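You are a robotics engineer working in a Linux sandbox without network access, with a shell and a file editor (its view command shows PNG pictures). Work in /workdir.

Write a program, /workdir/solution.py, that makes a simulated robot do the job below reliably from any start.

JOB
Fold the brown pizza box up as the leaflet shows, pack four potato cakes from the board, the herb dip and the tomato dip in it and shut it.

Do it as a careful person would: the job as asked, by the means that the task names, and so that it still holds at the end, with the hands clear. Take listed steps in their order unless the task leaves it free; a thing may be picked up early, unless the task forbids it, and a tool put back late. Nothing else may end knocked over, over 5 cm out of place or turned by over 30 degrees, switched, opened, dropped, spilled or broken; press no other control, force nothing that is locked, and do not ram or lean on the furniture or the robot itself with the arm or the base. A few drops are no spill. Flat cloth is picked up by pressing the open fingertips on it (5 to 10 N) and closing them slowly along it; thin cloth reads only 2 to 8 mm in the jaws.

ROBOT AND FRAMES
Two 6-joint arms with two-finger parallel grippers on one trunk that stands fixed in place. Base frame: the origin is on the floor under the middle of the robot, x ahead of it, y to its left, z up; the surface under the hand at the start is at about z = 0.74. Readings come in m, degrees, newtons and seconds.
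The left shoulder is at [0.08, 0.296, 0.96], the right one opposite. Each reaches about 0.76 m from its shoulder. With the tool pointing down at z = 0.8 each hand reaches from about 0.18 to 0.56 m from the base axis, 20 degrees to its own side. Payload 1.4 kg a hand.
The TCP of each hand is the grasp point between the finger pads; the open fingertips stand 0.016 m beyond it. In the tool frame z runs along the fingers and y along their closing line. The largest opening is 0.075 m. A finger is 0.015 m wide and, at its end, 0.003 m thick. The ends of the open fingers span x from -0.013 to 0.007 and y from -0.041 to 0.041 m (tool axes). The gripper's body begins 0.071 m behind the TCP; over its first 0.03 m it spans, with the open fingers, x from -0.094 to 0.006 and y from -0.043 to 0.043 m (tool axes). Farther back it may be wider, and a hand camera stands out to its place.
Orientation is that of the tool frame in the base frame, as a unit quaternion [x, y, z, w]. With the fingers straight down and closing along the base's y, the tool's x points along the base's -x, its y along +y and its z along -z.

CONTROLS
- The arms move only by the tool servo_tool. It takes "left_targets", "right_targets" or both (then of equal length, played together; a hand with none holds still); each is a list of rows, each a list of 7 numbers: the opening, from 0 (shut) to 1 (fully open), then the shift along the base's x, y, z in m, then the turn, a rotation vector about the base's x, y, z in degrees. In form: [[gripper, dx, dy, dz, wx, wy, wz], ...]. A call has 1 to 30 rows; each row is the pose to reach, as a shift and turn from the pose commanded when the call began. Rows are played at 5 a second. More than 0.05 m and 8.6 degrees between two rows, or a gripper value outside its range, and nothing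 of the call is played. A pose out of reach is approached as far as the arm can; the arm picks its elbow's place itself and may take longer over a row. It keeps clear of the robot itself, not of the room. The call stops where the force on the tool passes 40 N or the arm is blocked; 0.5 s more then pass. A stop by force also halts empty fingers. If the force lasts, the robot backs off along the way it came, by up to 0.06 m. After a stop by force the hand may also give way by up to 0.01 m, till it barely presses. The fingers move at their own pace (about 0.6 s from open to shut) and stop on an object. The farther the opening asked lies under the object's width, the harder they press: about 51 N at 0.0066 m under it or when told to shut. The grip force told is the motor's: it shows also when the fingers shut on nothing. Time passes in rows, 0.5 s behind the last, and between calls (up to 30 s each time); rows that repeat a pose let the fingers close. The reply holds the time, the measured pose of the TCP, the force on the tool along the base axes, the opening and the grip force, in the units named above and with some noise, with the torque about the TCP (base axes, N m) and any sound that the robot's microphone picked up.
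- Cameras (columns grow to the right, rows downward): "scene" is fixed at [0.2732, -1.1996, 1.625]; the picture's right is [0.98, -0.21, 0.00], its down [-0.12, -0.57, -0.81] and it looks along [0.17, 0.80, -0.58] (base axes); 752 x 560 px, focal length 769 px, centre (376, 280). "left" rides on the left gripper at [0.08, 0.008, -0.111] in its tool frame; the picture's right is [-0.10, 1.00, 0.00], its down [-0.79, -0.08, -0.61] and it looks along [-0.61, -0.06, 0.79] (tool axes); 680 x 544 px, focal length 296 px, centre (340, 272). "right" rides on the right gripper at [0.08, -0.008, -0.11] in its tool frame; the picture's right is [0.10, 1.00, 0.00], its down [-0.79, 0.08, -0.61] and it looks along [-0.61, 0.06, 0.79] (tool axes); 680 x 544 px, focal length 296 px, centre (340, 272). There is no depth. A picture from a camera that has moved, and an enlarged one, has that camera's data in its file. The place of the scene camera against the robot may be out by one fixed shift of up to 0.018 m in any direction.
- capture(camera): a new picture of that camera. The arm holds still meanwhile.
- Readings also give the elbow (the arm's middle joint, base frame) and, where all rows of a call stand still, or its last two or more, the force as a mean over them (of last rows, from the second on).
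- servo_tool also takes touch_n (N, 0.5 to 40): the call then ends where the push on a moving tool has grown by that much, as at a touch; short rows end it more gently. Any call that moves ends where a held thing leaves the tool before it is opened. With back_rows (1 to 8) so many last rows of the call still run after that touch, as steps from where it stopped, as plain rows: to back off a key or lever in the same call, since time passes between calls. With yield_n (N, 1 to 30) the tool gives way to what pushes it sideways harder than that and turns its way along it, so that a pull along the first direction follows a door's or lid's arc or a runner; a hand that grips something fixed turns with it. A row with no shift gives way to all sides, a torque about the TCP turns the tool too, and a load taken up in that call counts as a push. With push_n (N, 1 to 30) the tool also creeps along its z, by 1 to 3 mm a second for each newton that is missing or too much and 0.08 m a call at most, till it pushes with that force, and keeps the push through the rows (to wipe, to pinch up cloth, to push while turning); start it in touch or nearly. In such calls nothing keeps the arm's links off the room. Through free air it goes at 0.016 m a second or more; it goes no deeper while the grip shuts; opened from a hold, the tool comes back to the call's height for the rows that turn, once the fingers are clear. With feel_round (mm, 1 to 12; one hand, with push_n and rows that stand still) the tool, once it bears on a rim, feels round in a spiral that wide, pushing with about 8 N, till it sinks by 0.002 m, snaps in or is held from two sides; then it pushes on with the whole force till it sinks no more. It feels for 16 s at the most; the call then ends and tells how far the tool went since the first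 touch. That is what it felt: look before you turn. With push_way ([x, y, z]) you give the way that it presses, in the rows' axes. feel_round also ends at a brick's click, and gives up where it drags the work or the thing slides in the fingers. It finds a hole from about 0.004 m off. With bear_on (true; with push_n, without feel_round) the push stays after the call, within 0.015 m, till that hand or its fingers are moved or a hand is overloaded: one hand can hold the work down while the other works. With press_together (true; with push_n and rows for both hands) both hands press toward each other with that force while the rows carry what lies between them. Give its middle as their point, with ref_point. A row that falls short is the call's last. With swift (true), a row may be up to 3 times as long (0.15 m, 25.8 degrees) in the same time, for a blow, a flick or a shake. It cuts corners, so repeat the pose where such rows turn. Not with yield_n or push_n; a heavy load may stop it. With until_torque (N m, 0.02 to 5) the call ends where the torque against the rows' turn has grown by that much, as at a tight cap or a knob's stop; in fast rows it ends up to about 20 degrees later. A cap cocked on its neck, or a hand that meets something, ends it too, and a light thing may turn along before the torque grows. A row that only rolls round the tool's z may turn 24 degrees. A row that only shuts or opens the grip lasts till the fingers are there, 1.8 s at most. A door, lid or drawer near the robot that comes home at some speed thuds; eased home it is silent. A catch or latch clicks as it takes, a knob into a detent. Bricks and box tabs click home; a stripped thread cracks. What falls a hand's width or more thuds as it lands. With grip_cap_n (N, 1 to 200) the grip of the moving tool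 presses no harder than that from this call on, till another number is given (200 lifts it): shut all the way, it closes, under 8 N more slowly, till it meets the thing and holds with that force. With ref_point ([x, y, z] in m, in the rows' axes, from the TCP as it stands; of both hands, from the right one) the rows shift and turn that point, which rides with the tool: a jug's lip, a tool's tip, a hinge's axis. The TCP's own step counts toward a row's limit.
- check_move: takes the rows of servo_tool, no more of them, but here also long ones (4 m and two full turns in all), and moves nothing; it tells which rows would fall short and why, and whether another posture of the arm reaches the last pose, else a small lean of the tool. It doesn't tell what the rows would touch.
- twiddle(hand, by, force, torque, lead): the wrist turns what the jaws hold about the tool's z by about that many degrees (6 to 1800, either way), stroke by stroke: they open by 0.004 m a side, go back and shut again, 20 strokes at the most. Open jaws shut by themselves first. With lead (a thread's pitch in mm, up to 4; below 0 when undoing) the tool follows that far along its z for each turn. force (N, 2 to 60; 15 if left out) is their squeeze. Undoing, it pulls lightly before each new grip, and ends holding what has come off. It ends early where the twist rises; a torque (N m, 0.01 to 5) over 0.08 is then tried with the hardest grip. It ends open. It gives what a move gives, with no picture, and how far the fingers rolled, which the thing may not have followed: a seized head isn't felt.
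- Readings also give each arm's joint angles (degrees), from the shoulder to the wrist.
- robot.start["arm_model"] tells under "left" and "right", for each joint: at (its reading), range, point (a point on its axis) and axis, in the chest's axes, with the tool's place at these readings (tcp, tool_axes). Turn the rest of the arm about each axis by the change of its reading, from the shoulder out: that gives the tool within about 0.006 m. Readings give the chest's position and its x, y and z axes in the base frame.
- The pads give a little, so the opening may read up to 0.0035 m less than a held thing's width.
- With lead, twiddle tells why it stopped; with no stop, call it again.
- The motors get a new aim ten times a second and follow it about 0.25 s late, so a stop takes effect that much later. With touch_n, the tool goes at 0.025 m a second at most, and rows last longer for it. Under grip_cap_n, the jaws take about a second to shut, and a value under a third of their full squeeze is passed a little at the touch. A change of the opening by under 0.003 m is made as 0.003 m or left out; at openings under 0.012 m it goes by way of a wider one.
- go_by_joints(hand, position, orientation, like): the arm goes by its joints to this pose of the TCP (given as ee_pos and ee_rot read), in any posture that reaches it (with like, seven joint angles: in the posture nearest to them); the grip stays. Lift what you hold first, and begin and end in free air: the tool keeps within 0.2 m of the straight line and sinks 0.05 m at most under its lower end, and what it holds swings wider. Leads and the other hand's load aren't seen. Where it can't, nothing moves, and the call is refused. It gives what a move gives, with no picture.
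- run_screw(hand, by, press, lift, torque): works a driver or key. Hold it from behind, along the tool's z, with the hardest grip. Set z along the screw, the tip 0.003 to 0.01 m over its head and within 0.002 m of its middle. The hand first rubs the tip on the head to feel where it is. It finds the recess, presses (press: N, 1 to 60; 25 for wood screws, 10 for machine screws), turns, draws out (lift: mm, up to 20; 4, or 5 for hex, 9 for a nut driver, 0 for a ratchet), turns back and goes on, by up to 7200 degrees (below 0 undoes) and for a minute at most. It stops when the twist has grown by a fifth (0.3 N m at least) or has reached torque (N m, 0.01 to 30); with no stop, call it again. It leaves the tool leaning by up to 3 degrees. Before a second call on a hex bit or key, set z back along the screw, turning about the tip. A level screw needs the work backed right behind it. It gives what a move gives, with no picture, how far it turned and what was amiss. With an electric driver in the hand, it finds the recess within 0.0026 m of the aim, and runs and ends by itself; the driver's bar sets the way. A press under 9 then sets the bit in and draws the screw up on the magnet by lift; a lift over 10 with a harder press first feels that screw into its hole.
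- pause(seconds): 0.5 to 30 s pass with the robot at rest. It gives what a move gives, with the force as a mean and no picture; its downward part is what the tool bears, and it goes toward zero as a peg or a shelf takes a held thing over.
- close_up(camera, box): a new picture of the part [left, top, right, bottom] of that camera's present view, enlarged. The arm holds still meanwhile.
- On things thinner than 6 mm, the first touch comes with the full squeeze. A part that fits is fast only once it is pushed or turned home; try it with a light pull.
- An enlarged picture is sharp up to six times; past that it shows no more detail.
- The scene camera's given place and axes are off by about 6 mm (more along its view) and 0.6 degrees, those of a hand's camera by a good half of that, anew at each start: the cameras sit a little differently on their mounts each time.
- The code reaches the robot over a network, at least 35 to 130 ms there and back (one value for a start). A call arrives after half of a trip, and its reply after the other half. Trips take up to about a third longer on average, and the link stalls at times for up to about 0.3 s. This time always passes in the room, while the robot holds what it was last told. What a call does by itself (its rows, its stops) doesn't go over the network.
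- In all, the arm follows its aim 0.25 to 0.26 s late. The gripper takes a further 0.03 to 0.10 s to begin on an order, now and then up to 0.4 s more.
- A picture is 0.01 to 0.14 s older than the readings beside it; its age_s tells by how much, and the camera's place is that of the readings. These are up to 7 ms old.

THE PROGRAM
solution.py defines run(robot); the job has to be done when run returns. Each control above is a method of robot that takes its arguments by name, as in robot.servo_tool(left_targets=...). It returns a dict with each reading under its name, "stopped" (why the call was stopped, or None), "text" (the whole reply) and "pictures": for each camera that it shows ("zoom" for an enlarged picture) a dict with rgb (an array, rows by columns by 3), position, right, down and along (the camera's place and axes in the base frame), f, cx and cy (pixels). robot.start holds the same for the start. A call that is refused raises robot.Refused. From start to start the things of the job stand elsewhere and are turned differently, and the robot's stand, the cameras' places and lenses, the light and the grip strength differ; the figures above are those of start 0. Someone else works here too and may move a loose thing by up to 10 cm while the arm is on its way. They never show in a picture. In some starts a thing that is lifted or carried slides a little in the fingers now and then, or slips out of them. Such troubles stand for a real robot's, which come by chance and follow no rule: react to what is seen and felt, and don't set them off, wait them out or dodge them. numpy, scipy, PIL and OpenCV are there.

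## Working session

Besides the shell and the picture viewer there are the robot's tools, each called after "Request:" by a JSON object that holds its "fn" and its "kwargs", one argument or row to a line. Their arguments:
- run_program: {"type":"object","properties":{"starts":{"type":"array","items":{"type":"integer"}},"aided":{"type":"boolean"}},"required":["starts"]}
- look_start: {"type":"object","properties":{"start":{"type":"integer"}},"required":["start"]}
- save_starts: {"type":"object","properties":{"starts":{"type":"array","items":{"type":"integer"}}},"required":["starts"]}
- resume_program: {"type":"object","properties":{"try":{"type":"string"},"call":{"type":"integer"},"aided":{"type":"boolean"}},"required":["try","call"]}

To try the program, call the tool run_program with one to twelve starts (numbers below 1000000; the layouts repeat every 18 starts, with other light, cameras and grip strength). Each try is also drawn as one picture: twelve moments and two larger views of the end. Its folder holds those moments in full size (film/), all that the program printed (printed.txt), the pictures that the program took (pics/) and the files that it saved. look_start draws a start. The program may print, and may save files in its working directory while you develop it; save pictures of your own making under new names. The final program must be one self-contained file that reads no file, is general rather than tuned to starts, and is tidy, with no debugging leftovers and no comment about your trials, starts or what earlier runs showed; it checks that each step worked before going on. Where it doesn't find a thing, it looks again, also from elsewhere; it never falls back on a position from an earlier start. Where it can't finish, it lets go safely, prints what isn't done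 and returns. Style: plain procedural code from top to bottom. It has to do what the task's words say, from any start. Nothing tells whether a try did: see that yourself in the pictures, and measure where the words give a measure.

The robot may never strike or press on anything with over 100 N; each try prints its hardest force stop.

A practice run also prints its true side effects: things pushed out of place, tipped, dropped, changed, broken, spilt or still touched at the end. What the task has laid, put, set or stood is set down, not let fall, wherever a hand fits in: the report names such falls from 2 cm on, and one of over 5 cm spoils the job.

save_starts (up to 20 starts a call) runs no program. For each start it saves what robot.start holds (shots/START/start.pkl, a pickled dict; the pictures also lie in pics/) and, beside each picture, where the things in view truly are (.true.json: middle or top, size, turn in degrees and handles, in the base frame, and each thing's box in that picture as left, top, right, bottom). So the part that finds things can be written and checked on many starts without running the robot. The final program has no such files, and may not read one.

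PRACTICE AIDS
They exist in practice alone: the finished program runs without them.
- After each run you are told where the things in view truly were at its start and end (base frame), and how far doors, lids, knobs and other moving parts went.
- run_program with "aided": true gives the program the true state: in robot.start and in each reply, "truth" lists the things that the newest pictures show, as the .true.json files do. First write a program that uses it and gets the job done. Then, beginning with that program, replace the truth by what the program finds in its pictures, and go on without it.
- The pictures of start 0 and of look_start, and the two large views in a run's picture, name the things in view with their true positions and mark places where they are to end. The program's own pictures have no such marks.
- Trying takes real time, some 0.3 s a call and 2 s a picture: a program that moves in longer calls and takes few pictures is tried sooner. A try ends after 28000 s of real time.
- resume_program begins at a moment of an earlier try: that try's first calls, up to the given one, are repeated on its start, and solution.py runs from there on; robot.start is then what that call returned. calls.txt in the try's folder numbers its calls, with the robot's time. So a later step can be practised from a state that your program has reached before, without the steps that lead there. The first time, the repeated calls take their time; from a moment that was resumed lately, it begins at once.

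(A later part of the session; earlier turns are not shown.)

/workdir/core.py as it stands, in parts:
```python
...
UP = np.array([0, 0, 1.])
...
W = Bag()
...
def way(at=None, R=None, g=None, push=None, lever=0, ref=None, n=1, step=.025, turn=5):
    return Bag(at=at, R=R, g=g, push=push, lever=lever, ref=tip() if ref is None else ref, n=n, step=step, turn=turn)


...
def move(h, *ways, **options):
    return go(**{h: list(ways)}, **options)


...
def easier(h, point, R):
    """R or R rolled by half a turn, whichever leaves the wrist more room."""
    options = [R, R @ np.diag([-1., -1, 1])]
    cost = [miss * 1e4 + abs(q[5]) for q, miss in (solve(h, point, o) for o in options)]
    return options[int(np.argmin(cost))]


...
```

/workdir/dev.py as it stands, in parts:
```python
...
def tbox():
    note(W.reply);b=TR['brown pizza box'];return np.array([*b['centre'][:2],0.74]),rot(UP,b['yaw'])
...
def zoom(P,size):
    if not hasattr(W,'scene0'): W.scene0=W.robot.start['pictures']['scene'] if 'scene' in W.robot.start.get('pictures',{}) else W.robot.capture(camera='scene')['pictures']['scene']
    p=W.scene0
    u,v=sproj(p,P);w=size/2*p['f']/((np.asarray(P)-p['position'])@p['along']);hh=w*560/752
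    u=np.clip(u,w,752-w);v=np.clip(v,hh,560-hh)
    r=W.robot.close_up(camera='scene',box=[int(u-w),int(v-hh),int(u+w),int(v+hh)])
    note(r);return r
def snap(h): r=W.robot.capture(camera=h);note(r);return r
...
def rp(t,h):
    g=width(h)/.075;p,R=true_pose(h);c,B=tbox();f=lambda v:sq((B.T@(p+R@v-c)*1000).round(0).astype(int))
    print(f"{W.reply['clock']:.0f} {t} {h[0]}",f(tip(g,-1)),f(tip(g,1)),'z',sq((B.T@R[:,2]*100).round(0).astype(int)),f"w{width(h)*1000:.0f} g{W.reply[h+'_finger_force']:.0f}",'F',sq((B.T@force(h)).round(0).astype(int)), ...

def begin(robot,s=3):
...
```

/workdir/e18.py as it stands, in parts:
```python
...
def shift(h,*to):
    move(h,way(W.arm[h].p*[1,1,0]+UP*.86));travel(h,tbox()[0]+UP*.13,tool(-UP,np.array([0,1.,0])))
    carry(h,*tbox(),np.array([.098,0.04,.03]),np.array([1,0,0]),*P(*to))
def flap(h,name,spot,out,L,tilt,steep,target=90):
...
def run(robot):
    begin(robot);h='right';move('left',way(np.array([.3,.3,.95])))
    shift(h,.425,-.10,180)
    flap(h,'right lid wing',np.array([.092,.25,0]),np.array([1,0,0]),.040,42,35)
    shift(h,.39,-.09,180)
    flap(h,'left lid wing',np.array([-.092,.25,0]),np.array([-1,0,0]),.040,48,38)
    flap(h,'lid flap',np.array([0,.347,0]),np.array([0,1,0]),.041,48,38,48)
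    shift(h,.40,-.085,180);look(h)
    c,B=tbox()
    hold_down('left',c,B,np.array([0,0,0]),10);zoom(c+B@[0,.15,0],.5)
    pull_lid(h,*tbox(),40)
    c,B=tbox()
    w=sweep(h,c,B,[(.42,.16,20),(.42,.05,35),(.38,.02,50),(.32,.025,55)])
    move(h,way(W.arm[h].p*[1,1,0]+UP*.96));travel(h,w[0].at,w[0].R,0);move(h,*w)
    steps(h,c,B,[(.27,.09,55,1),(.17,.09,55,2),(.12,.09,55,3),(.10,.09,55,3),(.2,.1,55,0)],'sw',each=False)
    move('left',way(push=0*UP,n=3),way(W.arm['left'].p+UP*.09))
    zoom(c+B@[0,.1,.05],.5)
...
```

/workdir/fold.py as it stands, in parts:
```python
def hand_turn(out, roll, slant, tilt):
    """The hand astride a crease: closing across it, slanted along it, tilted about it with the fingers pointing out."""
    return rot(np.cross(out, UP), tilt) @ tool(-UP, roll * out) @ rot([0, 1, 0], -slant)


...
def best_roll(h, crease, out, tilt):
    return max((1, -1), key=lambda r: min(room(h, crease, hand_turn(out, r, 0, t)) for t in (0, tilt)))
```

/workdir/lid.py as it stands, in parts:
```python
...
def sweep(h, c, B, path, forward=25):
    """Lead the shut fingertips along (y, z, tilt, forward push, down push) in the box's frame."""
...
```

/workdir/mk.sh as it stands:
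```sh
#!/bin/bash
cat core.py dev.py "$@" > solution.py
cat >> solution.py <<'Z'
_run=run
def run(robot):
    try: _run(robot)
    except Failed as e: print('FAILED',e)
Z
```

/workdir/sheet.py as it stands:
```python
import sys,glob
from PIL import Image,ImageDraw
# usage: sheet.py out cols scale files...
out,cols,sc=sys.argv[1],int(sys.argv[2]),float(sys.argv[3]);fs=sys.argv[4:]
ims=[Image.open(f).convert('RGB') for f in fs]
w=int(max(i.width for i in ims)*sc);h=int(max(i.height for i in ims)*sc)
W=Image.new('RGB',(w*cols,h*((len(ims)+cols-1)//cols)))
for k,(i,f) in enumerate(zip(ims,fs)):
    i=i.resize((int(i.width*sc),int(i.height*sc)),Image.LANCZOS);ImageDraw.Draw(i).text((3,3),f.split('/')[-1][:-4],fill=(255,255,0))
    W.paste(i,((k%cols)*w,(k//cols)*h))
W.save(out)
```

Request:
{"fn": "resume_program", "kwargs": {
  "try": "046_start3",
  "call": 292,
  "aided": true
}}

```text
start 3: the program ran to its end; ended at 626 s after 120 calls; force stops 0; side effects: none; picture: runs/062_start3/film.png
truly, at the start (base frame, m): brown pizza box middle [0.457, -0.194, 0.741], turned 170.0 degrees; potato cake middle [0.482, 0.121, 0.758], turned -156.0 degrees; brown pizza box inside top [0.457, -0.195, 0.743], turned 170.0 degrees; potato cake middle [0.421, 0.182, 0.758], turned 134.0 degrees; potato cake middle [0.485, 0.241, 0.758], turned -86.0 degrees; potato cake middle [0.546, 0.181, 0.758], turned -16.0 degrees; herb dip middle [0.55, 0.305, 0.761], turned -46.0 degrees; tomato dip middle [0.609, 0.243, 0.761], turned -46.0 degrees; brown pizza box right front ear middle [0.359, -0.047, 0.741], turned to -0.0 degrees (shut 90.0, open 0.0); brown pizza box right side middle [0.337, -0.173, 0.741], turned to 0.0 degrees (shut 90.0, open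 0.0); brown pizza box front wall middle [0.479, -0.068, 0.741], turned to -0.0 degrees (shut 90.0, open 0.0); brown pizza box wall top middle [0.484, -0.04, 0.741], turned to -0.0 degrees (shut 90.0, open 0.0); board middle [0.516, 0.213, 0.744], turned -46.0 degrees; brown pizza box inner wall middle [0.489, -0.012, 0.741], turned to 0.0 degrees (shut 90.0, open 0.0); brown pizza box right back ear middle [0.315, -0.298, 0.741], turned to 0.0 degrees (shut 90.0, open 0.0); brown pizza box back wall middle [0.436, -0.319, 0.741], turned to -0.0 degrees (shut 90.0, open 0.0)
truly, at the end (base frame, m): brown pizza box middle [0.361, -0.081, 0.742], turned 170.0 degrees; potato cake middle [0.482, 0.121, 0.758], turned -156.0 degrees; potato cake middle [0.421, 0.182, 0.758], turned 134.0 degrees; potato cake middle [0.485, 0.241, 0.758], turned -86.0 degrees; potato cake middle [0.546, 0.181, 0.758], turned -16.0 degrees; herb dip middle [0.55, 0.305, 0.761], turned -46.0 degrees; tomato dip middle [0.609, 0.243, 0.761], turned -46.0 degrees; brown pizza box lid flap middle [0.295, -0.442, 0.742], turned to 0.5 degrees (shut 90.0, open 0.0); brown pizza box right lid wing middle [0.226, -0.314, 0.762], turned to 92.5 degrees (shut 90.0, open 0.0); brown pizza box lid middle [0.316, -0.327, 0.741], turned to 0.0 degrees (shut 90.0, open 0.0); brown pizza box left lid wing middle [0.404, -0.346, 0.762], turned to 95.9 degrees (shut 90.0, open 0.0); brown pizza box back wall middle [0.338, -0.207, 0.742], turned to -0.0 degrees (shut 90.0, open 0.0); brown pizza box right back ear middle [0.276, -0.167, 0.767], turned to 86.7 degrees (shut 90.0, open 0.0); brown pizza box left back ear middle [0.411, -0.192, 0.768], turned to 85.7 degrees (shut 90.0, open 0.0); board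 middle [0.516, 0.213, 0.744], turned -46.0 degrees; brown pizza box right front ear middle [0.313, 0.028, 0.767], turned to 89.6 degrees (shut 90.0, open 0.0)
truly, parts that move: brown pizza box right front ear turns from 90 (shut) to 0 (open) degrees: -0 at the start, -0 to 89.6 on the way, 89.6 at the end; brown pizza box right side turns from 90 (shut) to 0 (open) degrees: 0 at the start, 0 to 89.7 on the way, 89.6 at the end; brown pizza box front wall turns from 90 (shut) to 0 (open) degrees: -0 at the start, -0 to 89.6 on the way, 89.6 at the end; brown pizza box wall top turns from 90 (shut) to 0 (open) degrees: -0 at the start, -0 to 78.4 on the way, 78.3 at the end; brown pizza box inner wall turns from 90 (shut) to 0 (open) degrees: 0 at the start, 0 to 100.7 on the way, 100.7 at the end; brown pizza box right back ear turns from 90 (shut) to 0 (open) degrees: 0 at the start, 0 to 87 on the way, 86.7 at the end; brown pizza box back wall turns from 90 (shut) to 0 (open) degrees: -0 at the start, -0.2 to -0 on the way, -0 at the end; brown pizza box left side turns from 90 (shut) to 0 (open) degrees: 88.8 at the start, 88.7 to 88.8 on the way, 88.7 at the end
71,38,82 108,38,81 z -2,-1,-100 w37 g0 F -1,1,-3 @420,-99,742 180 t0 
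right lid wing 0
465 close r 83,251,0 132,251,-2 z -3,0,-100 w50 g15 F 6,0,21 @420,-99,742 180 t0 
469 rot r 85,252,2 105,252,20 z 66,-1,-75 w27 g0 F 7,1,12 @421,-98,742 180 t0 rlw=16
right lid wing 16
476 close r 85,249,-1 129,249,-2 z -4,-1,-100 w45 g15 F 8,2,23 @421,-98,742 180 t0 rlw=16
480 rot r 87,249,2 115,249,28 z 68,-1,-73 w38 g8 F 8,2,13 @422,-98,742 180 t0 rlw=62
right lid wing 28
487 close r 84,248,-1 124,249,-2 z -4,-1,-100 w40 g14 F 7,-1,22 @422,-98,742 180 t0 rlw=29
491 rot r 87,247,2 111,248,25 z 68,-2,-73 w33 g9 F 8,0,13 @423,-98,742 180 t0 rlw=78
right lid wing 37
499 close r 85,248,0 106,248,-2 z -6,-1,-100 w21 g2 F 5,-1,18 @423,-98,742 180 t0 rlw=62
503 rot r 88,248,1 92,248,4 z 61,-2,-80 w6 g16 F 10,0,13 @440,-99,742 180 t0 rlw=119
right lid wing 61
520 over r 50,247,1 66,247,6 z 32,-2,-95 w17 g4 F -2,0,12 @445,-98,742 180 t0 rlw=164
525 free r 38,248,75 113,246,77 z 2,-1,-100 w75 g0 F 0,0,-2 @445,-99,742 180 t0 rlw=93
right lid wing 93
543 carry r 70,36,81 108,35,80 z -1,-2,-100 w37 g0 F 0,2,-2 @384,-90,742 180 t0 
left lid wing 0
556 close r -74,250,-2 -132,250,-5 z 6,1,-100 w58 g16 F -5,0,20 @385,-90,742 180 t0 rlw=93
560 rot r -82,249,0 -97,249,15 z -70,-2,-71 w21 g0 F 1,0,15 @382,-89,742 179 t0 llw=16 rlw=93
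left lid wing 16
568 close r -75,251,-2 -132,252,-5 z 5,1,-100 w58 g9 F -8,0,20 @381,-88,742 178 t0 llw=17 rlw=93
572 rot r -91,250,-1 -118,249,27 z -73,-2,-68 w38 g7 F 4,0,20 @372,-85,742 176 t0 llw=63 rlw=93
left lid wing 29
579 close r -79,250,-1 -129,249,-5 z 6,0,-100 w50 g10 F -7,-1,20 @370,-83,742 174 t0 llw=29 rlw=93
584 rot r -90,247,-1 -113,246,23 z -73,-4,-69 w33 g8 F 3,2,19 @366,-80,742 172 t0 llw=84 rlw=93
left lid wing 41
592 close r -73,251,-2 -104,251,-4 z 9,0,-100 w31 g3 F -5,0,21 @365,-78,742 171 t0 llw=66 rlw=93
596 rot r -85,250,-1 -86,250,1 z -70,-2,-71 w3 g14 F 0,-1,16 @363,-76,742 169 t0 llw=134 rlw=92
left lid wing 71
614 over r -42,249,0 -64,248,4 z -19,-1,-98 w22 g0 F 0,1,15 @361,-81,742 170 t0 llw=169 rlw=92
619 free r -57,248,73 -131,247,80 z -8,1,-100 w75 g0 F 0,1,-3 @361,-81,742 170 t0 llw=96 rlw=92
left lid wing 96
lid flap 0
FAILED a move is out of reach: right hand would fall short: row 10, 11, 12, 13, 14, 15, 16, 17, 18 (row 10: the arm would meet the robot's body; short by 0.008 m and 1.0 degrees; no clear posture reaches the last pose from here; it does with the tool turned by [-9.0, 12.0, 2.0] degrees about the base axes)
```

```bash
cd /workdir && python3 - <<'E'
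s=open('e18.py').read()
a=s.index("    shift(h,.425");b=s.index("    flap(h,'lid flap'")
s=s[:a]+"    shift(h,.41,-.09,180)\n"+s[b:]
s=s.replace(";move('left',way(np.array([.3,.3,.95])))","")
open('e18.py','w').write(s)
E
./mk.sh fold.py front.py lid.py e18.py; tail -5 runs/062_start3/calls.txt
```

```text
408 623.5 s servo_tool
409 623.6 s close_up
410 623.8 s check_move
411 625.9 s servo_tool
412 626.0 s check_move
```

Request:
{"fn": "resume_program", "kwargs": {
  "try": "062_start3",
  "call": 408,
  "aided": true
}}

```text
start 3: the program ran to its end; ended at 757 s after 90 calls; force stops 0; side effects: cake box lid is still touched; picture: runs/063_start3/film.png
truly, at the start (base frame, m): brown pizza box middle [0.457, -0.194, 0.741], turned 170.0 degrees; potato cake middle [0.482, 0.121, 0.758], turned -156.0 degrees; brown pizza box inside top [0.457, -0.195, 0.743], turned 170.0 degrees; potato cake middle [0.421, 0.182, 0.758], turned 134.0 degrees; potato cake middle [0.485, 0.241, 0.758], turned -86.0 degrees; potato cake middle [0.546, 0.181, 0.758], turned -16.0 degrees; herb dip middle [0.55, 0.305, 0.761], turned -46.0 degrees; tomato dip middle [0.609, 0.243, 0.761], turned -46.0 degrees; brown pizza box right front ear middle [0.359, -0.047, 0.741], turned to -0.0 degrees (shut 90.0, open 0.0); brown pizza box right side middle [0.337, -0.173, 0.741], turned to 0.0 degrees (shut 90.0, open 0.0); brown pizza box front wall middle [0.479, -0.068, 0.741], turned to -0.0 degrees (shut 90.0, open 0.0); brown pizza box wall top middle [0.484, -0.04, 0.741], turned to -0.0 degrees (shut 90.0, open 0.0); board middle [0.516, 0.213, 0.744], turned -46.0 degrees; brown pizza box inner wall middle [0.489, -0.012, 0.741], turned to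 0.0 degrees (shut 90.0, open 0.0); brown pizza box right back ear middle [0.315, -0.298, 0.741], turned to 0.0 degrees (shut 90.0, open 0.0); brown pizza box back wall middle [0.436, -0.319, 0.741], turned to -0.0 degrees (shut 90.0, open 0.0)
truly, at the end (base frame, m): brown pizza box middle [0.392, -0.084, 0.741], turned 179.0 degrees; potato cake middle [0.482, 0.121, 0.758], turned -156.0 degrees; potato cake middle [0.421, 0.182, 0.758], turned 134.0 degrees; potato cake middle [0.485, 0.241, 0.758], turned -86.0 degrees; potato cake middle [0.546, 0.181, 0.758], turned -16.0 degrees; tomato dip middle [0.609, 0.243, 0.761], turned -46.0 degrees; brown pizza box lid middle [0.389, -0.273, 0.86], turned to 2.8 degrees (shut 90.0, open 0.0); brown pizza box right lid wing middle [0.297, -0.257, 0.875], turned to 89.3 degrees (shut 90.0, open 0.0); brown pizza box left lid wing middle [0.479, -0.26, 0.875], turned to 95.7 degrees (shut 90.0, open 0.0); brown pizza box lid flap middle [0.388, -0.324, 0.959], turned to 50.3 degrees (shut 90.0, open 0.0); brown pizza box wall top middle [0.393, 0.015, 0.793], turned to 78.0 degrees (shut 90.0, open 0.0); brown pizza box inner wall middle [0.393, 0.011, 0.769], turned to 101.0 degrees (shut 90.0, open 0.0); brown pizza box right side middle [0.295, -0.082, 0.767], turned to 89.6 degrees (shut 90.0, open 0.0); brown pizza box back wall middle [0.39, -0.201, 0.762], turned to 51.6 degrees (shut 90.0, open 0.0); brown pizza box front wall middle [0.393, 0.018, 0.767], turned to 89.6 degrees (shut 90.0, open 0.0); brown pizza box left side middle [0.489, -0.085, 0.767], turned to 88.6 degrees (shut 90.0, open 0.0)
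truly, parts that move: brown pizza box right front ear turns from 90 (shut) to 0 (open) degrees: -0 at the start, -0 to 89.6 on the way, 89.6 at the end; brown pizza box right side turns from 90 (shut) to 0 (open) degrees: 0 at the start, 0 to 89.7 on the way, 89.6 at the end; brown pizza box front wall turns from 90 (shut) to 0 (open) degrees: -0 at the start, -0 to 89.6 on the way, 89.6 at the end; brown pizza box wall top turns from 90 (shut) to 0 (open) degrees: -0 at the start, -0 to 78.4 on the way, 78 at the end; brown pizza box inner wall turns from 90 (shut) to 0 (open) degrees: 0 at the start, 0 to 101 on the way, 101 at the end; brown pizza box right back ear turns from 90 (shut) to 0 (open) degrees: 0 at the start, 0 to 87 on the way, 87 at the end; brown pizza box back wall turns from 90 (shut) to 0 (open) degrees: -0 at the start, -0.4 to 51.6 on the way, 51.6 at the end; brown pizza box left side turns from 90 (shut) to 0 (open) degrees: 88.8 at the start, 88.6 to 88.8 on the way, 88.6 at the end
sync left [ 3.8  0.1 -2. ] [ 0.1   -1.393  0.026] 
sync right [ 0.1 -0.1 -9.3] [0.003 0.346 0.226] 
640 carry r 66,35,80 104,36,79 z -1,-2,-100 w37 g0 F 0,1,-2 @402,-90,741 180 t0 
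lid flap 0
652 close r 44,385,-4 44,336,-1 z 0,-6,-100 w49 g11 F -1,6,21 @402,-93,742 180 t0 llw=96 rlw=92
656 rot r 43,353,11 43,343,1 z -1,70,-71 w14 g0 F 1,1,12 @402,-85,742 180 t0 llw=96 lf=12 rlw=92
lid flap 12
664 close r 44,383,-3 44,333,-1 z 1,-6,-100 w51 g14 F -2,6,21 @402,-87,742 180 t0 llw=96 lf=12 rlw=92
668 rot r 44,369,29 43,343,1 z 0,73,-68 w38 g12 F 3,3,16 @403,-78,742 180 t0 llw=96 lf=60 rlw=92
lid flap 27
675 close r 43,380,-3 42,332,0 z 0,-6,-100 w48 g7 F -1,6,23 @403,-79,742 180 t0 llw=96 lf=27 rlw=92
680 rot r 42,364,26 42,342,1 z 0,73,-68 w33 g8 F 4,2,16 @403,-71,742 180 t0 llw=96 lf=82 rlw=92
lid flap 39
688 close r 43,366,-3 43,334,0 z 0,-8,-100 w33 g4 F 0,4,21 @403,-72,742 180 t0 llw=96 lf=52 rlw=92
690 rot r 44,343,1 44,341,1 z -1,19,-98 w2 g21 F 0,3,14 @404,-70,742 180 t0 llw=96 lf=102 rlw=92
lid flap 50
708 carry r 70,42,81 107,42,81 z -1,0,-100 w37 g0 F 0,0,-2 @393,-84,742 180 t0 
729 pinch r 90,227,19 92,227,19 z -1,-27,-96 w2 g33 F 0,-1,2 @393,-85,741 180 t0 rlw=89
732 pulled r 87,175,107 89,175,107 z -1,40,-92 w2 g33 F 4,5,-6 @392,-84,742 179 t0 l=-9 rlw=89
736 let r 61,215,157 99,216,156 z -3,0,-100 w37 g0 F 1,-1,-2 @392,-84,741 179 t0 
754 sw r -1,201,102 -1,201,102 z -25,-82,-51 w0 g4 F 3,-3,0 @392,-84,741 179 t0 llw=96 l=3 rlw=89
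```

```bash
cd /workdir && cat > e19.py <<'E'
def steps(h,c,B,path,tag,n=1,each=True):
    ws=sweep(h,c,B,path)
    if each:
        for w in ws: move(h,w,way(n=n));rp(tag,h)
    else: move(h,*ws,way(n=n));rp(tag,h)
def run(robot):
    begin(robot);h='right'
    c,B=tbox();R=easier('left',c,hand_turn(B[:,1],1,0,35))
    L=lambda y,z,f=0,d=0: way(c+B@[0,y,z],R,0,f*B[:,1]-d*UP,step=.012)
    move('left',way(c+B@[0,-.15,.11],R),L(-.12,.04),L(-.107,.04))
    steps(h,c,B,[(.1,.1,55,2),(.06,.10,50,2,1),(.045,.09,45,1,2),(.035,.076,35,1,2)],'down',each=False)
    zoom(c+B@[0,-.1,.07],.25)
    move('left',L(-.135,.045),L(-.135,.062),way(n=1));rp('up','left')
    for v in ((-.11,.062,1),(-.095,.062,2),(-.085,.062,2),(-.082,.05,2,1)):
        move('left',L(*v),way(n=1));rp('tuck','left')
    zoom(c+B@[0,-.1,.07],.25)
    steps(h,c,B,[(.03,.068,30,1,3),(.03,.062,25,1,5),(.03,.062,25,1,8)],'on')
    zoom(c+B@[0,-.1,.07],.25)
    move('left',L(-.1,.075),L(-.15,.11));rp('out','left')
    steps(h,c,B,[(.03,.056,25,1,10),(.03,.056,25,0,0),(.03,.08,25),(.05,.14,35)],'off')
    W.reply=robot.pause(seconds=20);rp('rest',h)
    zoom(c+B@[0,0,.05],.35)
HIDE+=['ear','wall top','inner','front wall','side','wing']
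E
./mk.sh fold.py front.py lid.py e19.py; tail -2 runs/063_start3/calls.txt
```

```text
497 756.5 s servo_tool
498 756.6 s close_up
```

Request:
{"fn": "resume_program", "kwargs": {
  "try": "063_start3",
  "call": 497,
  "aided": true
}}

```text
start 3: the program ran to its end; ended at 804 s after 39 calls; force stops 0; side effects: cake box lid is still touched; picture: runs/064_start3/film.png
truly, at the start (base frame, m): brown pizza box middle [0.457, -0.194, 0.741], turned 170.0 degrees; potato cake middle [0.482, 0.121, 0.758], turned -156.0 degrees; brown pizza box inside top [0.457, -0.195, 0.743], turned 170.0 degrees; potato cake middle [0.421, 0.182, 0.758], turned 134.0 degrees; potato cake middle [0.485, 0.241, 0.758], turned -86.0 degrees; potato cake middle [0.546, 0.181, 0.758], turned -16.0 degrees; herb dip middle [0.55, 0.305, 0.761], turned -46.0 degrees; tomato dip middle [0.609, 0.243, 0.761], turned -46.0 degrees; brown pizza box right front ear middle [0.359, -0.047, 0.741], turned to -0.0 degrees (shut 90.0, open 0.0); brown pizza box right side middle [0.337, -0.173, 0.741], turned to 0.0 degrees (shut 90.0, open 0.0); brown pizza box front wall middle [0.479, -0.068, 0.741], turned to -0.0 degrees (shut 90.0, open 0.0); brown pizza box wall top middle [0.484, -0.04, 0.741], turned to -0.0 degrees (shut 90.0, open 0.0); board middle [0.516, 0.213, 0.744], turned -46.0 degrees; brown pizza box inner wall middle [0.489, -0.012, 0.741], turned to 0.0 degrees (shut 90.0, open 0.0); brown pizza box right back ear middle [0.315, -0.298, 0.741], turned to 0.0 degrees (shut 90.0, open 0.0); brown pizza box back wall middle [0.436, -0.319, 0.741], turned to -0.0 degrees (shut 90.0, open 0.0)
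truly, at the end (base frame, m): brown pizza box middle [0.397, -0.054, 0.741], turned -178.0 degrees; potato cake middle [0.482, 0.121, 0.758], turned -156.0 degrees; brown pizza box inside top [0.397, -0.056, 0.743], turned -178.0 degrees; potato cake middle [0.421, 0.182, 0.758], turned 134.0 degrees; potato cake middle [0.485, 0.241, 0.758], turned -86.0 degrees; potato cake middle [0.546, 0.181, 0.758], turned -16.0 degrees; herb dip middle [0.55, 0.305, 0.761], turned -46.0 degrees; tomato dip middle [0.609, 0.243, 0.761], turned -46.0 degrees; brown pizza box lid middle [0.4, -0.134, 0.871], turned to 56.7 degrees (shut 90.0, open 0.0); brown pizza box wall top middle [0.393, 0.044, 0.793], turned to 77.7 degrees (shut 90.0, open 0.0); brown pizza box right lid wing middle [0.307, -0.118, 0.865], turned to 89.2 degrees (shut 90.0, open 0.0); brown pizza box lid flap middle [0.398, -0.073, 0.971], turned to 17.5 degrees (shut 90.0, open 0.0); brown pizza box front wall middle [0.393, 0.047, 0.767], turned to 89.6 degrees (shut 90.0, open 0.0); brown pizza box inner wall middle [0.393, 0.04, 0.769], turned to 101.3 degrees (shut 90.0, open 0.0); brown pizza box left lid wing middle [0.49, -0.111, 0.865], turned to 95.2 degrees (shut 90.0, open 0.0); brown pizza box right front ear middle [0.326, 0.041, 0.767], turned to 89.6 degrees (shut 90.0, open 0.0)
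truly, parts that move: brown pizza box right front ear turns from 90 (shut) to 0 (open) degrees: -0 at the start, -0 to 89.6 on the way, 89.6 at the end; brown pizza box right side turns from 90 (shut) to 0 (open) degrees: 0 at the start, 0 to 89.7 on the way, 89.6 at the end; brown pizza box front wall turns from 90 (shut) to 0 (open) degrees: -0 at the start, -0 to 89.6 on the way, 89.6 at the end; brown pizza box wall top turns from 90 (shut) to 0 (open) degrees: -0 at the start, -0 to 78.2 on the way, 77.7 at the end; brown pizza box inner wall turns from 90 (shut) to 0 (open) degrees: 0 at the start, 0 to 101.3 on the way, 101.3 at the end; brown pizza box right back ear turns from 90 (shut) to 0 (open) degrees: 0 at the start, 0 to 90.2 on the way, 89.2 at the end; brown pizza box back wall turns from 90 (shut) to 0 (open) degrees: -0 at the start, -0.4 to 90.5 on the way, 90.5 at the end; brown pizza box lid turns from 90 (shut) to 0 (open) degrees: 0 at the start, -8.7 to 90.5 on the way, 56.7 at the end
sync left [ -0.7  -0.3 -12.3] [ 0.366  0.443 -0.096] 
sync right [ -2.9   1.5 -11.5] [0.293 0.882 0.128] 
766 down r 6,38,76 6,38,76 z -33,-58,-74 w0 g4 F -1,2,1 @392,-78,741 179 t0 bw=90 l=71 lf=50
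768 up l 0,-131,62 0,-131,62 z 0,58,-82 w0 g0 F 1,1,-3 @392,-78,741 179 t0 l=72 lf=50
770 tuck l 0,-109,62 0,-109,62 z 0,57,-82 w0 g0 F 6,-3,1 @392,-78,741 179 t0 l=71 lf=60
771 tuck l 1,-95,60 1,-95,60 z -1,56,-83 w0 g0 F 5,-6,0 @393,-78,741 179 t0 l=69 lf=83
772 tuck l 0,-86,59 0,-86,59 z -1,56,-83 w0 g0 F 5,-6,0 @393,-77,741 179 t0 l=68 lf=95
773 tuck l 0,-85,48 0,-85,48 z -1,56,-83 w0 g0 F 2,-4,3 @394,-81,741 179 t0 l=73 lf=95
774 on r 5,34,76 5,34,76 z -37,-51,-78 w0 g3 F 5,5,7 @396,-77,741 179 t0 l=72 lf=102
775 on r 5,35,74 5,35,74 z -39,-45,-80 w0 g4 F 7,6,14 @398,-71,741 180 t0 l=73 lf=107
776 on r 5,35,73 5,35,73 z -39,-44,-81 w0 g4 F 5,5,16 @398,-71,741 180 t0 l=73 lf=107
778 out l -3,-141,105 -3,-141,105 z 4,57,-82 w0 g0 F -1,0,-3 @393,-71,741 182 t0 l=90 lf=14
780 off r 6,36,56 6,36,56 z -39,-41,-83 w0 g3 F 1,2,15 @393,-71,741 182 t0 l=90 lf=14
781 off r 5,34,58 5,34,58 z -40,-41,-82 w0 g3 F 2,1,6 @393,-71,741 183 t0 l=89 lf=14
782 off r 3,45,86 3,45,86 z -43,-40,-81 w0 g3 F 1,0,-2 @398,-61,741 183 t0 l=70 lf=17
784 off r 4,76,141 4,76,141 z -39,-55,-73 w0 g3 F -1,-1,-3 @397,-55,741 182 t0 l=57 lf=18
804 rest r 4,77,144 4,77,144 z -39,-56,-73 w0 g4 F -1,0,-2 @397,-54,741 182 t0 l=57 lf=18
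```

```bash
cd /workdir && python3 sheet.py v/s.png 3 .7 $(ls runs/064_start3/pics/*zoom.png | tail -4 | head -3)
```

```text
(no output)
```

View /workdir/v/s.png

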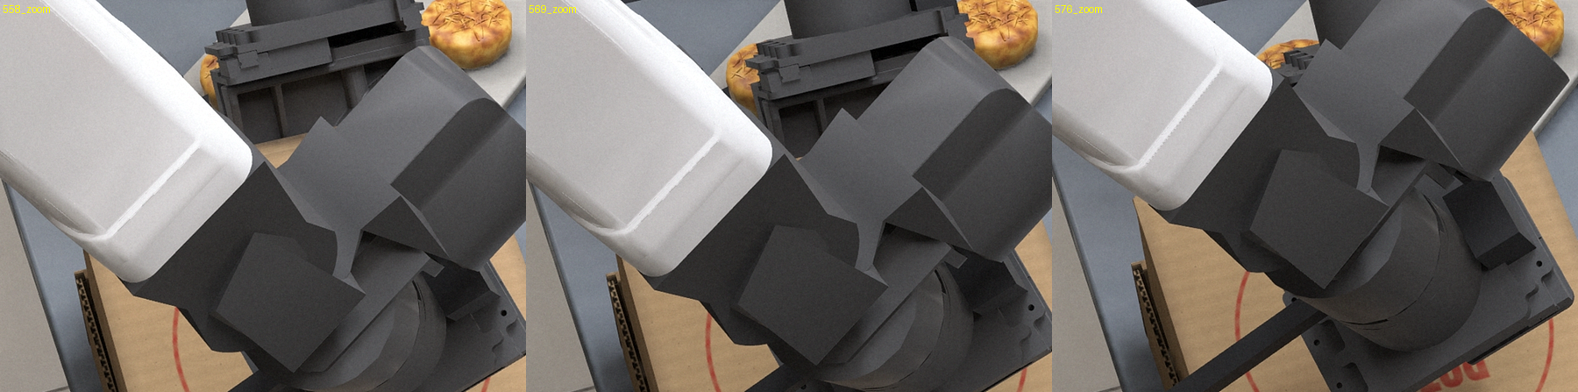

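```bash
cd /workdir && cat > e19.py <<'E'
def steps(h,c,B,path,tag,n=1,each=True):
    ws=sweep(h,c,B,path,15)
    for w in ws: w.at=w.at+B[:,0]*.03
    if each:
        for w in ws: move(h,w,way(n=n));rp(tag,h)
    else: move(h,*ws,way(n=n));rp(tag,h)
def run(robot):
    begin(robot);h='right'
    c,B=tbox();Rs=lambda t:hand_turn(B[:,1],roll,0,t);roll=best_roll('left',c,B[:,1],30)
    L=lambda y,z,t,f=0,d=0: way(c+B@[-.02,y,z],Rs(t),0,f*B[:,1]-d*UP,step=.012)
    move('left',L(-.15,.11,40),L(-.12,.04,40),L(-.107,.04,40))
    steps(h,c,B,[(.1,.1,55,2),(.06,.10,50,1,1),(.02,.10,40,1,1),(-.01,.098,30,0,1)],'down',each=False)
    c,B=tbox()
    move('left',L(-.135,.045,35),L(-.135,.062,28),way(n=1));rp('up','left')
    for v in ((-.085,.061,28,3),(-.079,.04,28,2,3)):
        move('left',L(*v),way(n=1));rp('tuck','left')
    snap('left')
    steps(h,c,B,[(-.015,.085,25,0,3),(-.015,.075,25,0,7),(-.015,.07,25,0,11),(-.015,.07,25,0,15)],'on')
    snap('left')
    move('left',L(-.1,.075,28,-2,-3),L(-.15,.11,28));rp('out','left')
    steps(h,c,B,[(-.015,.056,25,0,10),(-.015,.056,25,0,0),(-.015,.08,25),(.05,.14,35)],'off')
    W.reply=robot.pause(seconds=20);rp('rest',h);snap('left')
    zoom(c+B@[0,0,.05],.35)
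HIDE+=['ear','wall top','inner','front wall','side','wing']
E
./mk.sh fold.py front.py lid.py e19.py
```

```text
(no output)
```

Request:
{"fn": "resume_program", "kwargs": {
  "try": "063_start3",
  "call": 497,
  "aided": true
}}

```text
start 3: the program ran to its end; ended at 806 s after 37 calls; force stops 1, the hardest at 40 N; side effects: cake box lid is still touched; picture: runs/065_start3/film.png
truly, at the start (base frame, m): brown pizza box middle [0.457, -0.194, 0.741], turned 170.0 degrees; potato cake middle [0.482, 0.121, 0.758], turned -156.0 degrees; brown pizza box inside top [0.457, -0.195, 0.743], turned 170.0 degrees; potato cake middle [0.421, 0.182, 0.758], turned 134.0 degrees; potato cake middle [0.485, 0.241, 0.758], turned -86.0 degrees; potato cake middle [0.546, 0.181, 0.758], turned -16.0 degrees; herb dip middle [0.55, 0.305, 0.761], turned -46.0 degrees; tomato dip middle [0.609, 0.243, 0.761], turned -46.0 degrees; brown pizza box right front ear middle [0.359, -0.047, 0.741], turned to -0.0 degrees (shut 90.0, open 0.0); brown pizza box right side middle [0.337, -0.173, 0.741], turned to 0.0 degrees (shut 90.0, open 0.0); brown pizza box front wall middle [0.479, -0.068, 0.741], turned to -0.0 degrees (shut 90.0, open 0.0); brown pizza box wall top middle [0.484, -0.04, 0.741], turned to -0.0 degrees (shut 90.0, open 0.0); board middle [0.516, 0.213, 0.744], turned -46.0 degrees; brown pizza box inner wall middle [0.489, -0.012, 0.741], turned to 0.0 degrees (shut 90.0, open 0.0); brown pizza box right back ear middle [0.315, -0.298, 0.741], turned to 0.0 degrees (shut 90.0, open 0.0); brown pizza box back wall middle [0.436, -0.319, 0.741], turned to -0.0 degrees (shut 90.0, open 0.0)
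truly, at the end (base frame, m): brown pizza box middle [0.342, -0.085, 0.741], turned 148.0 degrees; potato cake middle [0.482, 0.121, 0.758], turned -156.0 degrees; brown pizza box inside top [0.341, -0.086, 0.743], turned 148.0 degrees; potato cake middle [0.485, 0.241, 0.758], turned -86.0 degrees; potato cake middle [0.546, 0.181, 0.758], turned -16.0 degrees; tomato dip middle [0.609, 0.243, 0.761], turned -46.0 degrees; brown pizza box lid middle [0.317, -0.125, 0.862], turned to 56.9 degrees (shut 90.0, open 0.0); brown pizza box wall top middle [0.394, -0.001, 0.793], turned to 77.4 degrees (shut 90.0, open 0.0); brown pizza box front wall middle [0.396, 0.002, 0.767], turned to 89.6 degrees (shut 90.0, open 0.0); brown pizza box inner wall middle [0.392, -0.004, 0.769], turned to 101.6 degrees (shut 90.0, open 0.0); brown pizza box left front ear middle [0.452, -0.037, 0.767], turned to 89.6 degrees (shut 90.0, open 0.0); brown pizza box right lid wing middle [0.248, -0.062, 0.85], turned to 89.2 degrees (shut 90.0, open 0.0); brown pizza box lid flap middle [0.362, -0.053, 0.94], turned to 24.2 degrees (shut 90.0, open 0.0); brown pizza box left lid wing middle [0.403, -0.158, 0.85], turned to 95.6 degrees (shut 90.0, open 0.0); brown pizza box back wall middle [0.286, -0.176, 0.766], turned to 76.2 degrees (shut 90.0, open 0.0); brown pizza box right back ear middle [0.232, -0.133, 0.767], turned to 88.7 degrees (shut 90.0, open 0.0)
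truly, parts that move: brown pizza box right front ear turns from 90 (shut) to 0 (open) degrees: -0 at the start, -0 to 90.1 on the way, 89.6 at the end; brown pizza box right side turns from 90 (shut) to 0 (open) degrees: 0 at the start, 0 to 89.6 on the way, 89.6 at the end; brown pizza box front wall turns from 90 (shut) to 0 (open) degrees: -0 at the start, -0 to 90.5 on the way, 89.6 at the end; brown pizza box wall top turns from 90 (shut) to 0 (open) degrees: -0 at the start, -0 to 78 on the way, 77.4 at the end; brown pizza box inner wall turns from 90 (shut) to 0 (open) degrees: 0 at the start, 0 to 102.8 on the way, 101.6 at the end; brown pizza box right back ear turns from 90 (shut) to 0 (open) degrees: 0 at the start, 0 to 90.1 on the way, 88.7 at the end; brown pizza box back wall turns from 90 (shut) to 0 (open) degrees: -0 at the start, -0 to 90.5 on the way, 76.2 at the end; brown pizza box lid turns from 90 (shut) to 0 (open) degrees: 2.8 at the start, 2.8 to 88.2 on the way, 56.9 at the end
sync left [ -0.7  -0.3 -12.3] [ 0.366  0.443 -0.096] 
sync right [ -2.9   1.5 -11.5] [0.293 0.882 0.128] 
768 down r 11,5,96 11,5,96 z -8,-54,-84 w0 g4 F 4,3,1 @370,-70,741 164 t0 bw=90 l=65 lf=50
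770 up l -18,-132,61 -18,-132,61 z 0,48,-88 w0 g0 F 1,-1,-3 @371,-70,741 164 t0 bw=90 l=65 lf=50
772 tuck l -16,-99,54 -16,-99,54 z -2,45,-89 w0 g0 F 9,-7,-1 @371,-72,741 162 t0 bw=90 l=65 lf=68
773 tuck l -16,-98,52 -16,-98,52 z -2,45,-90 w0 g0 F 2,-10,12 @371,-72,741 162 t0 bw=90 l=65 lf=70
775 on r 16,-3,89 16,-3,89 z -21,-42,-89 w0 g3 F -3,6,9 @359,-72,741 156 t0 bw=90 l=70 lf=80
776 on r 17,-1,84 17,-1,84 z -20,-40,-89 w0 g4 F 1,12,27 @359,-72,741 156 t0 bw=90 l=70 lf=78
777 on r 17,0,83 17,0,83 z -20,-40,-89 w0 g4 F 1,13,33 @359,-72,741 156 t0 bw=90 l=70 lf=78
778 on r 18,2,81 18,2,81 z -20,-39,-90 w0 g4 F 0,14,37 @359,-72,741 156 t0 bw=90 l=70 lf=78
EXTRA ['stopped in row 2 (right hand): the force on the tool passed its limit at 40 N (the readings are from after the stop); the commanded pose is now the measured one']
779 out l -18,-103,53 -18,-103,53 z -7,45,-89 w0 g0 F 0,-2,2 @359,-72,741 156 t0 bw=90 l=70 lf=77
780 off r 18,-7,52 18,-7,52 z -11,-40,-91 w0 g0 F -2,9,29 @344,-80,741 149 t0 bw=90 l=88
782 off r 18,-11,57 18,-11,57 z -10,-42,-90 w0 g2 F -1,12,22 @344,-80,741 149 t0 bw=90 l=88
783 off r 17,-28,77 17,-28,77 z -11,-46,-88 w0 g0 F 0,1,-2 @343,-81,742 148 t0 l=84 lf=24
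785 off r -1,33,134 -1,33,134 z -5,-60,-80 w0 g0 F -3,-3,-1 @342,-85,741 148 t0 bw=76 l=57 lf=24
806 rest r 0,34,134 0,34,134 z -5,-60,-80 w0 g0 F -1,-3,0 @342,-85,741 148 t0 bw=76 l=57 lf=24
```

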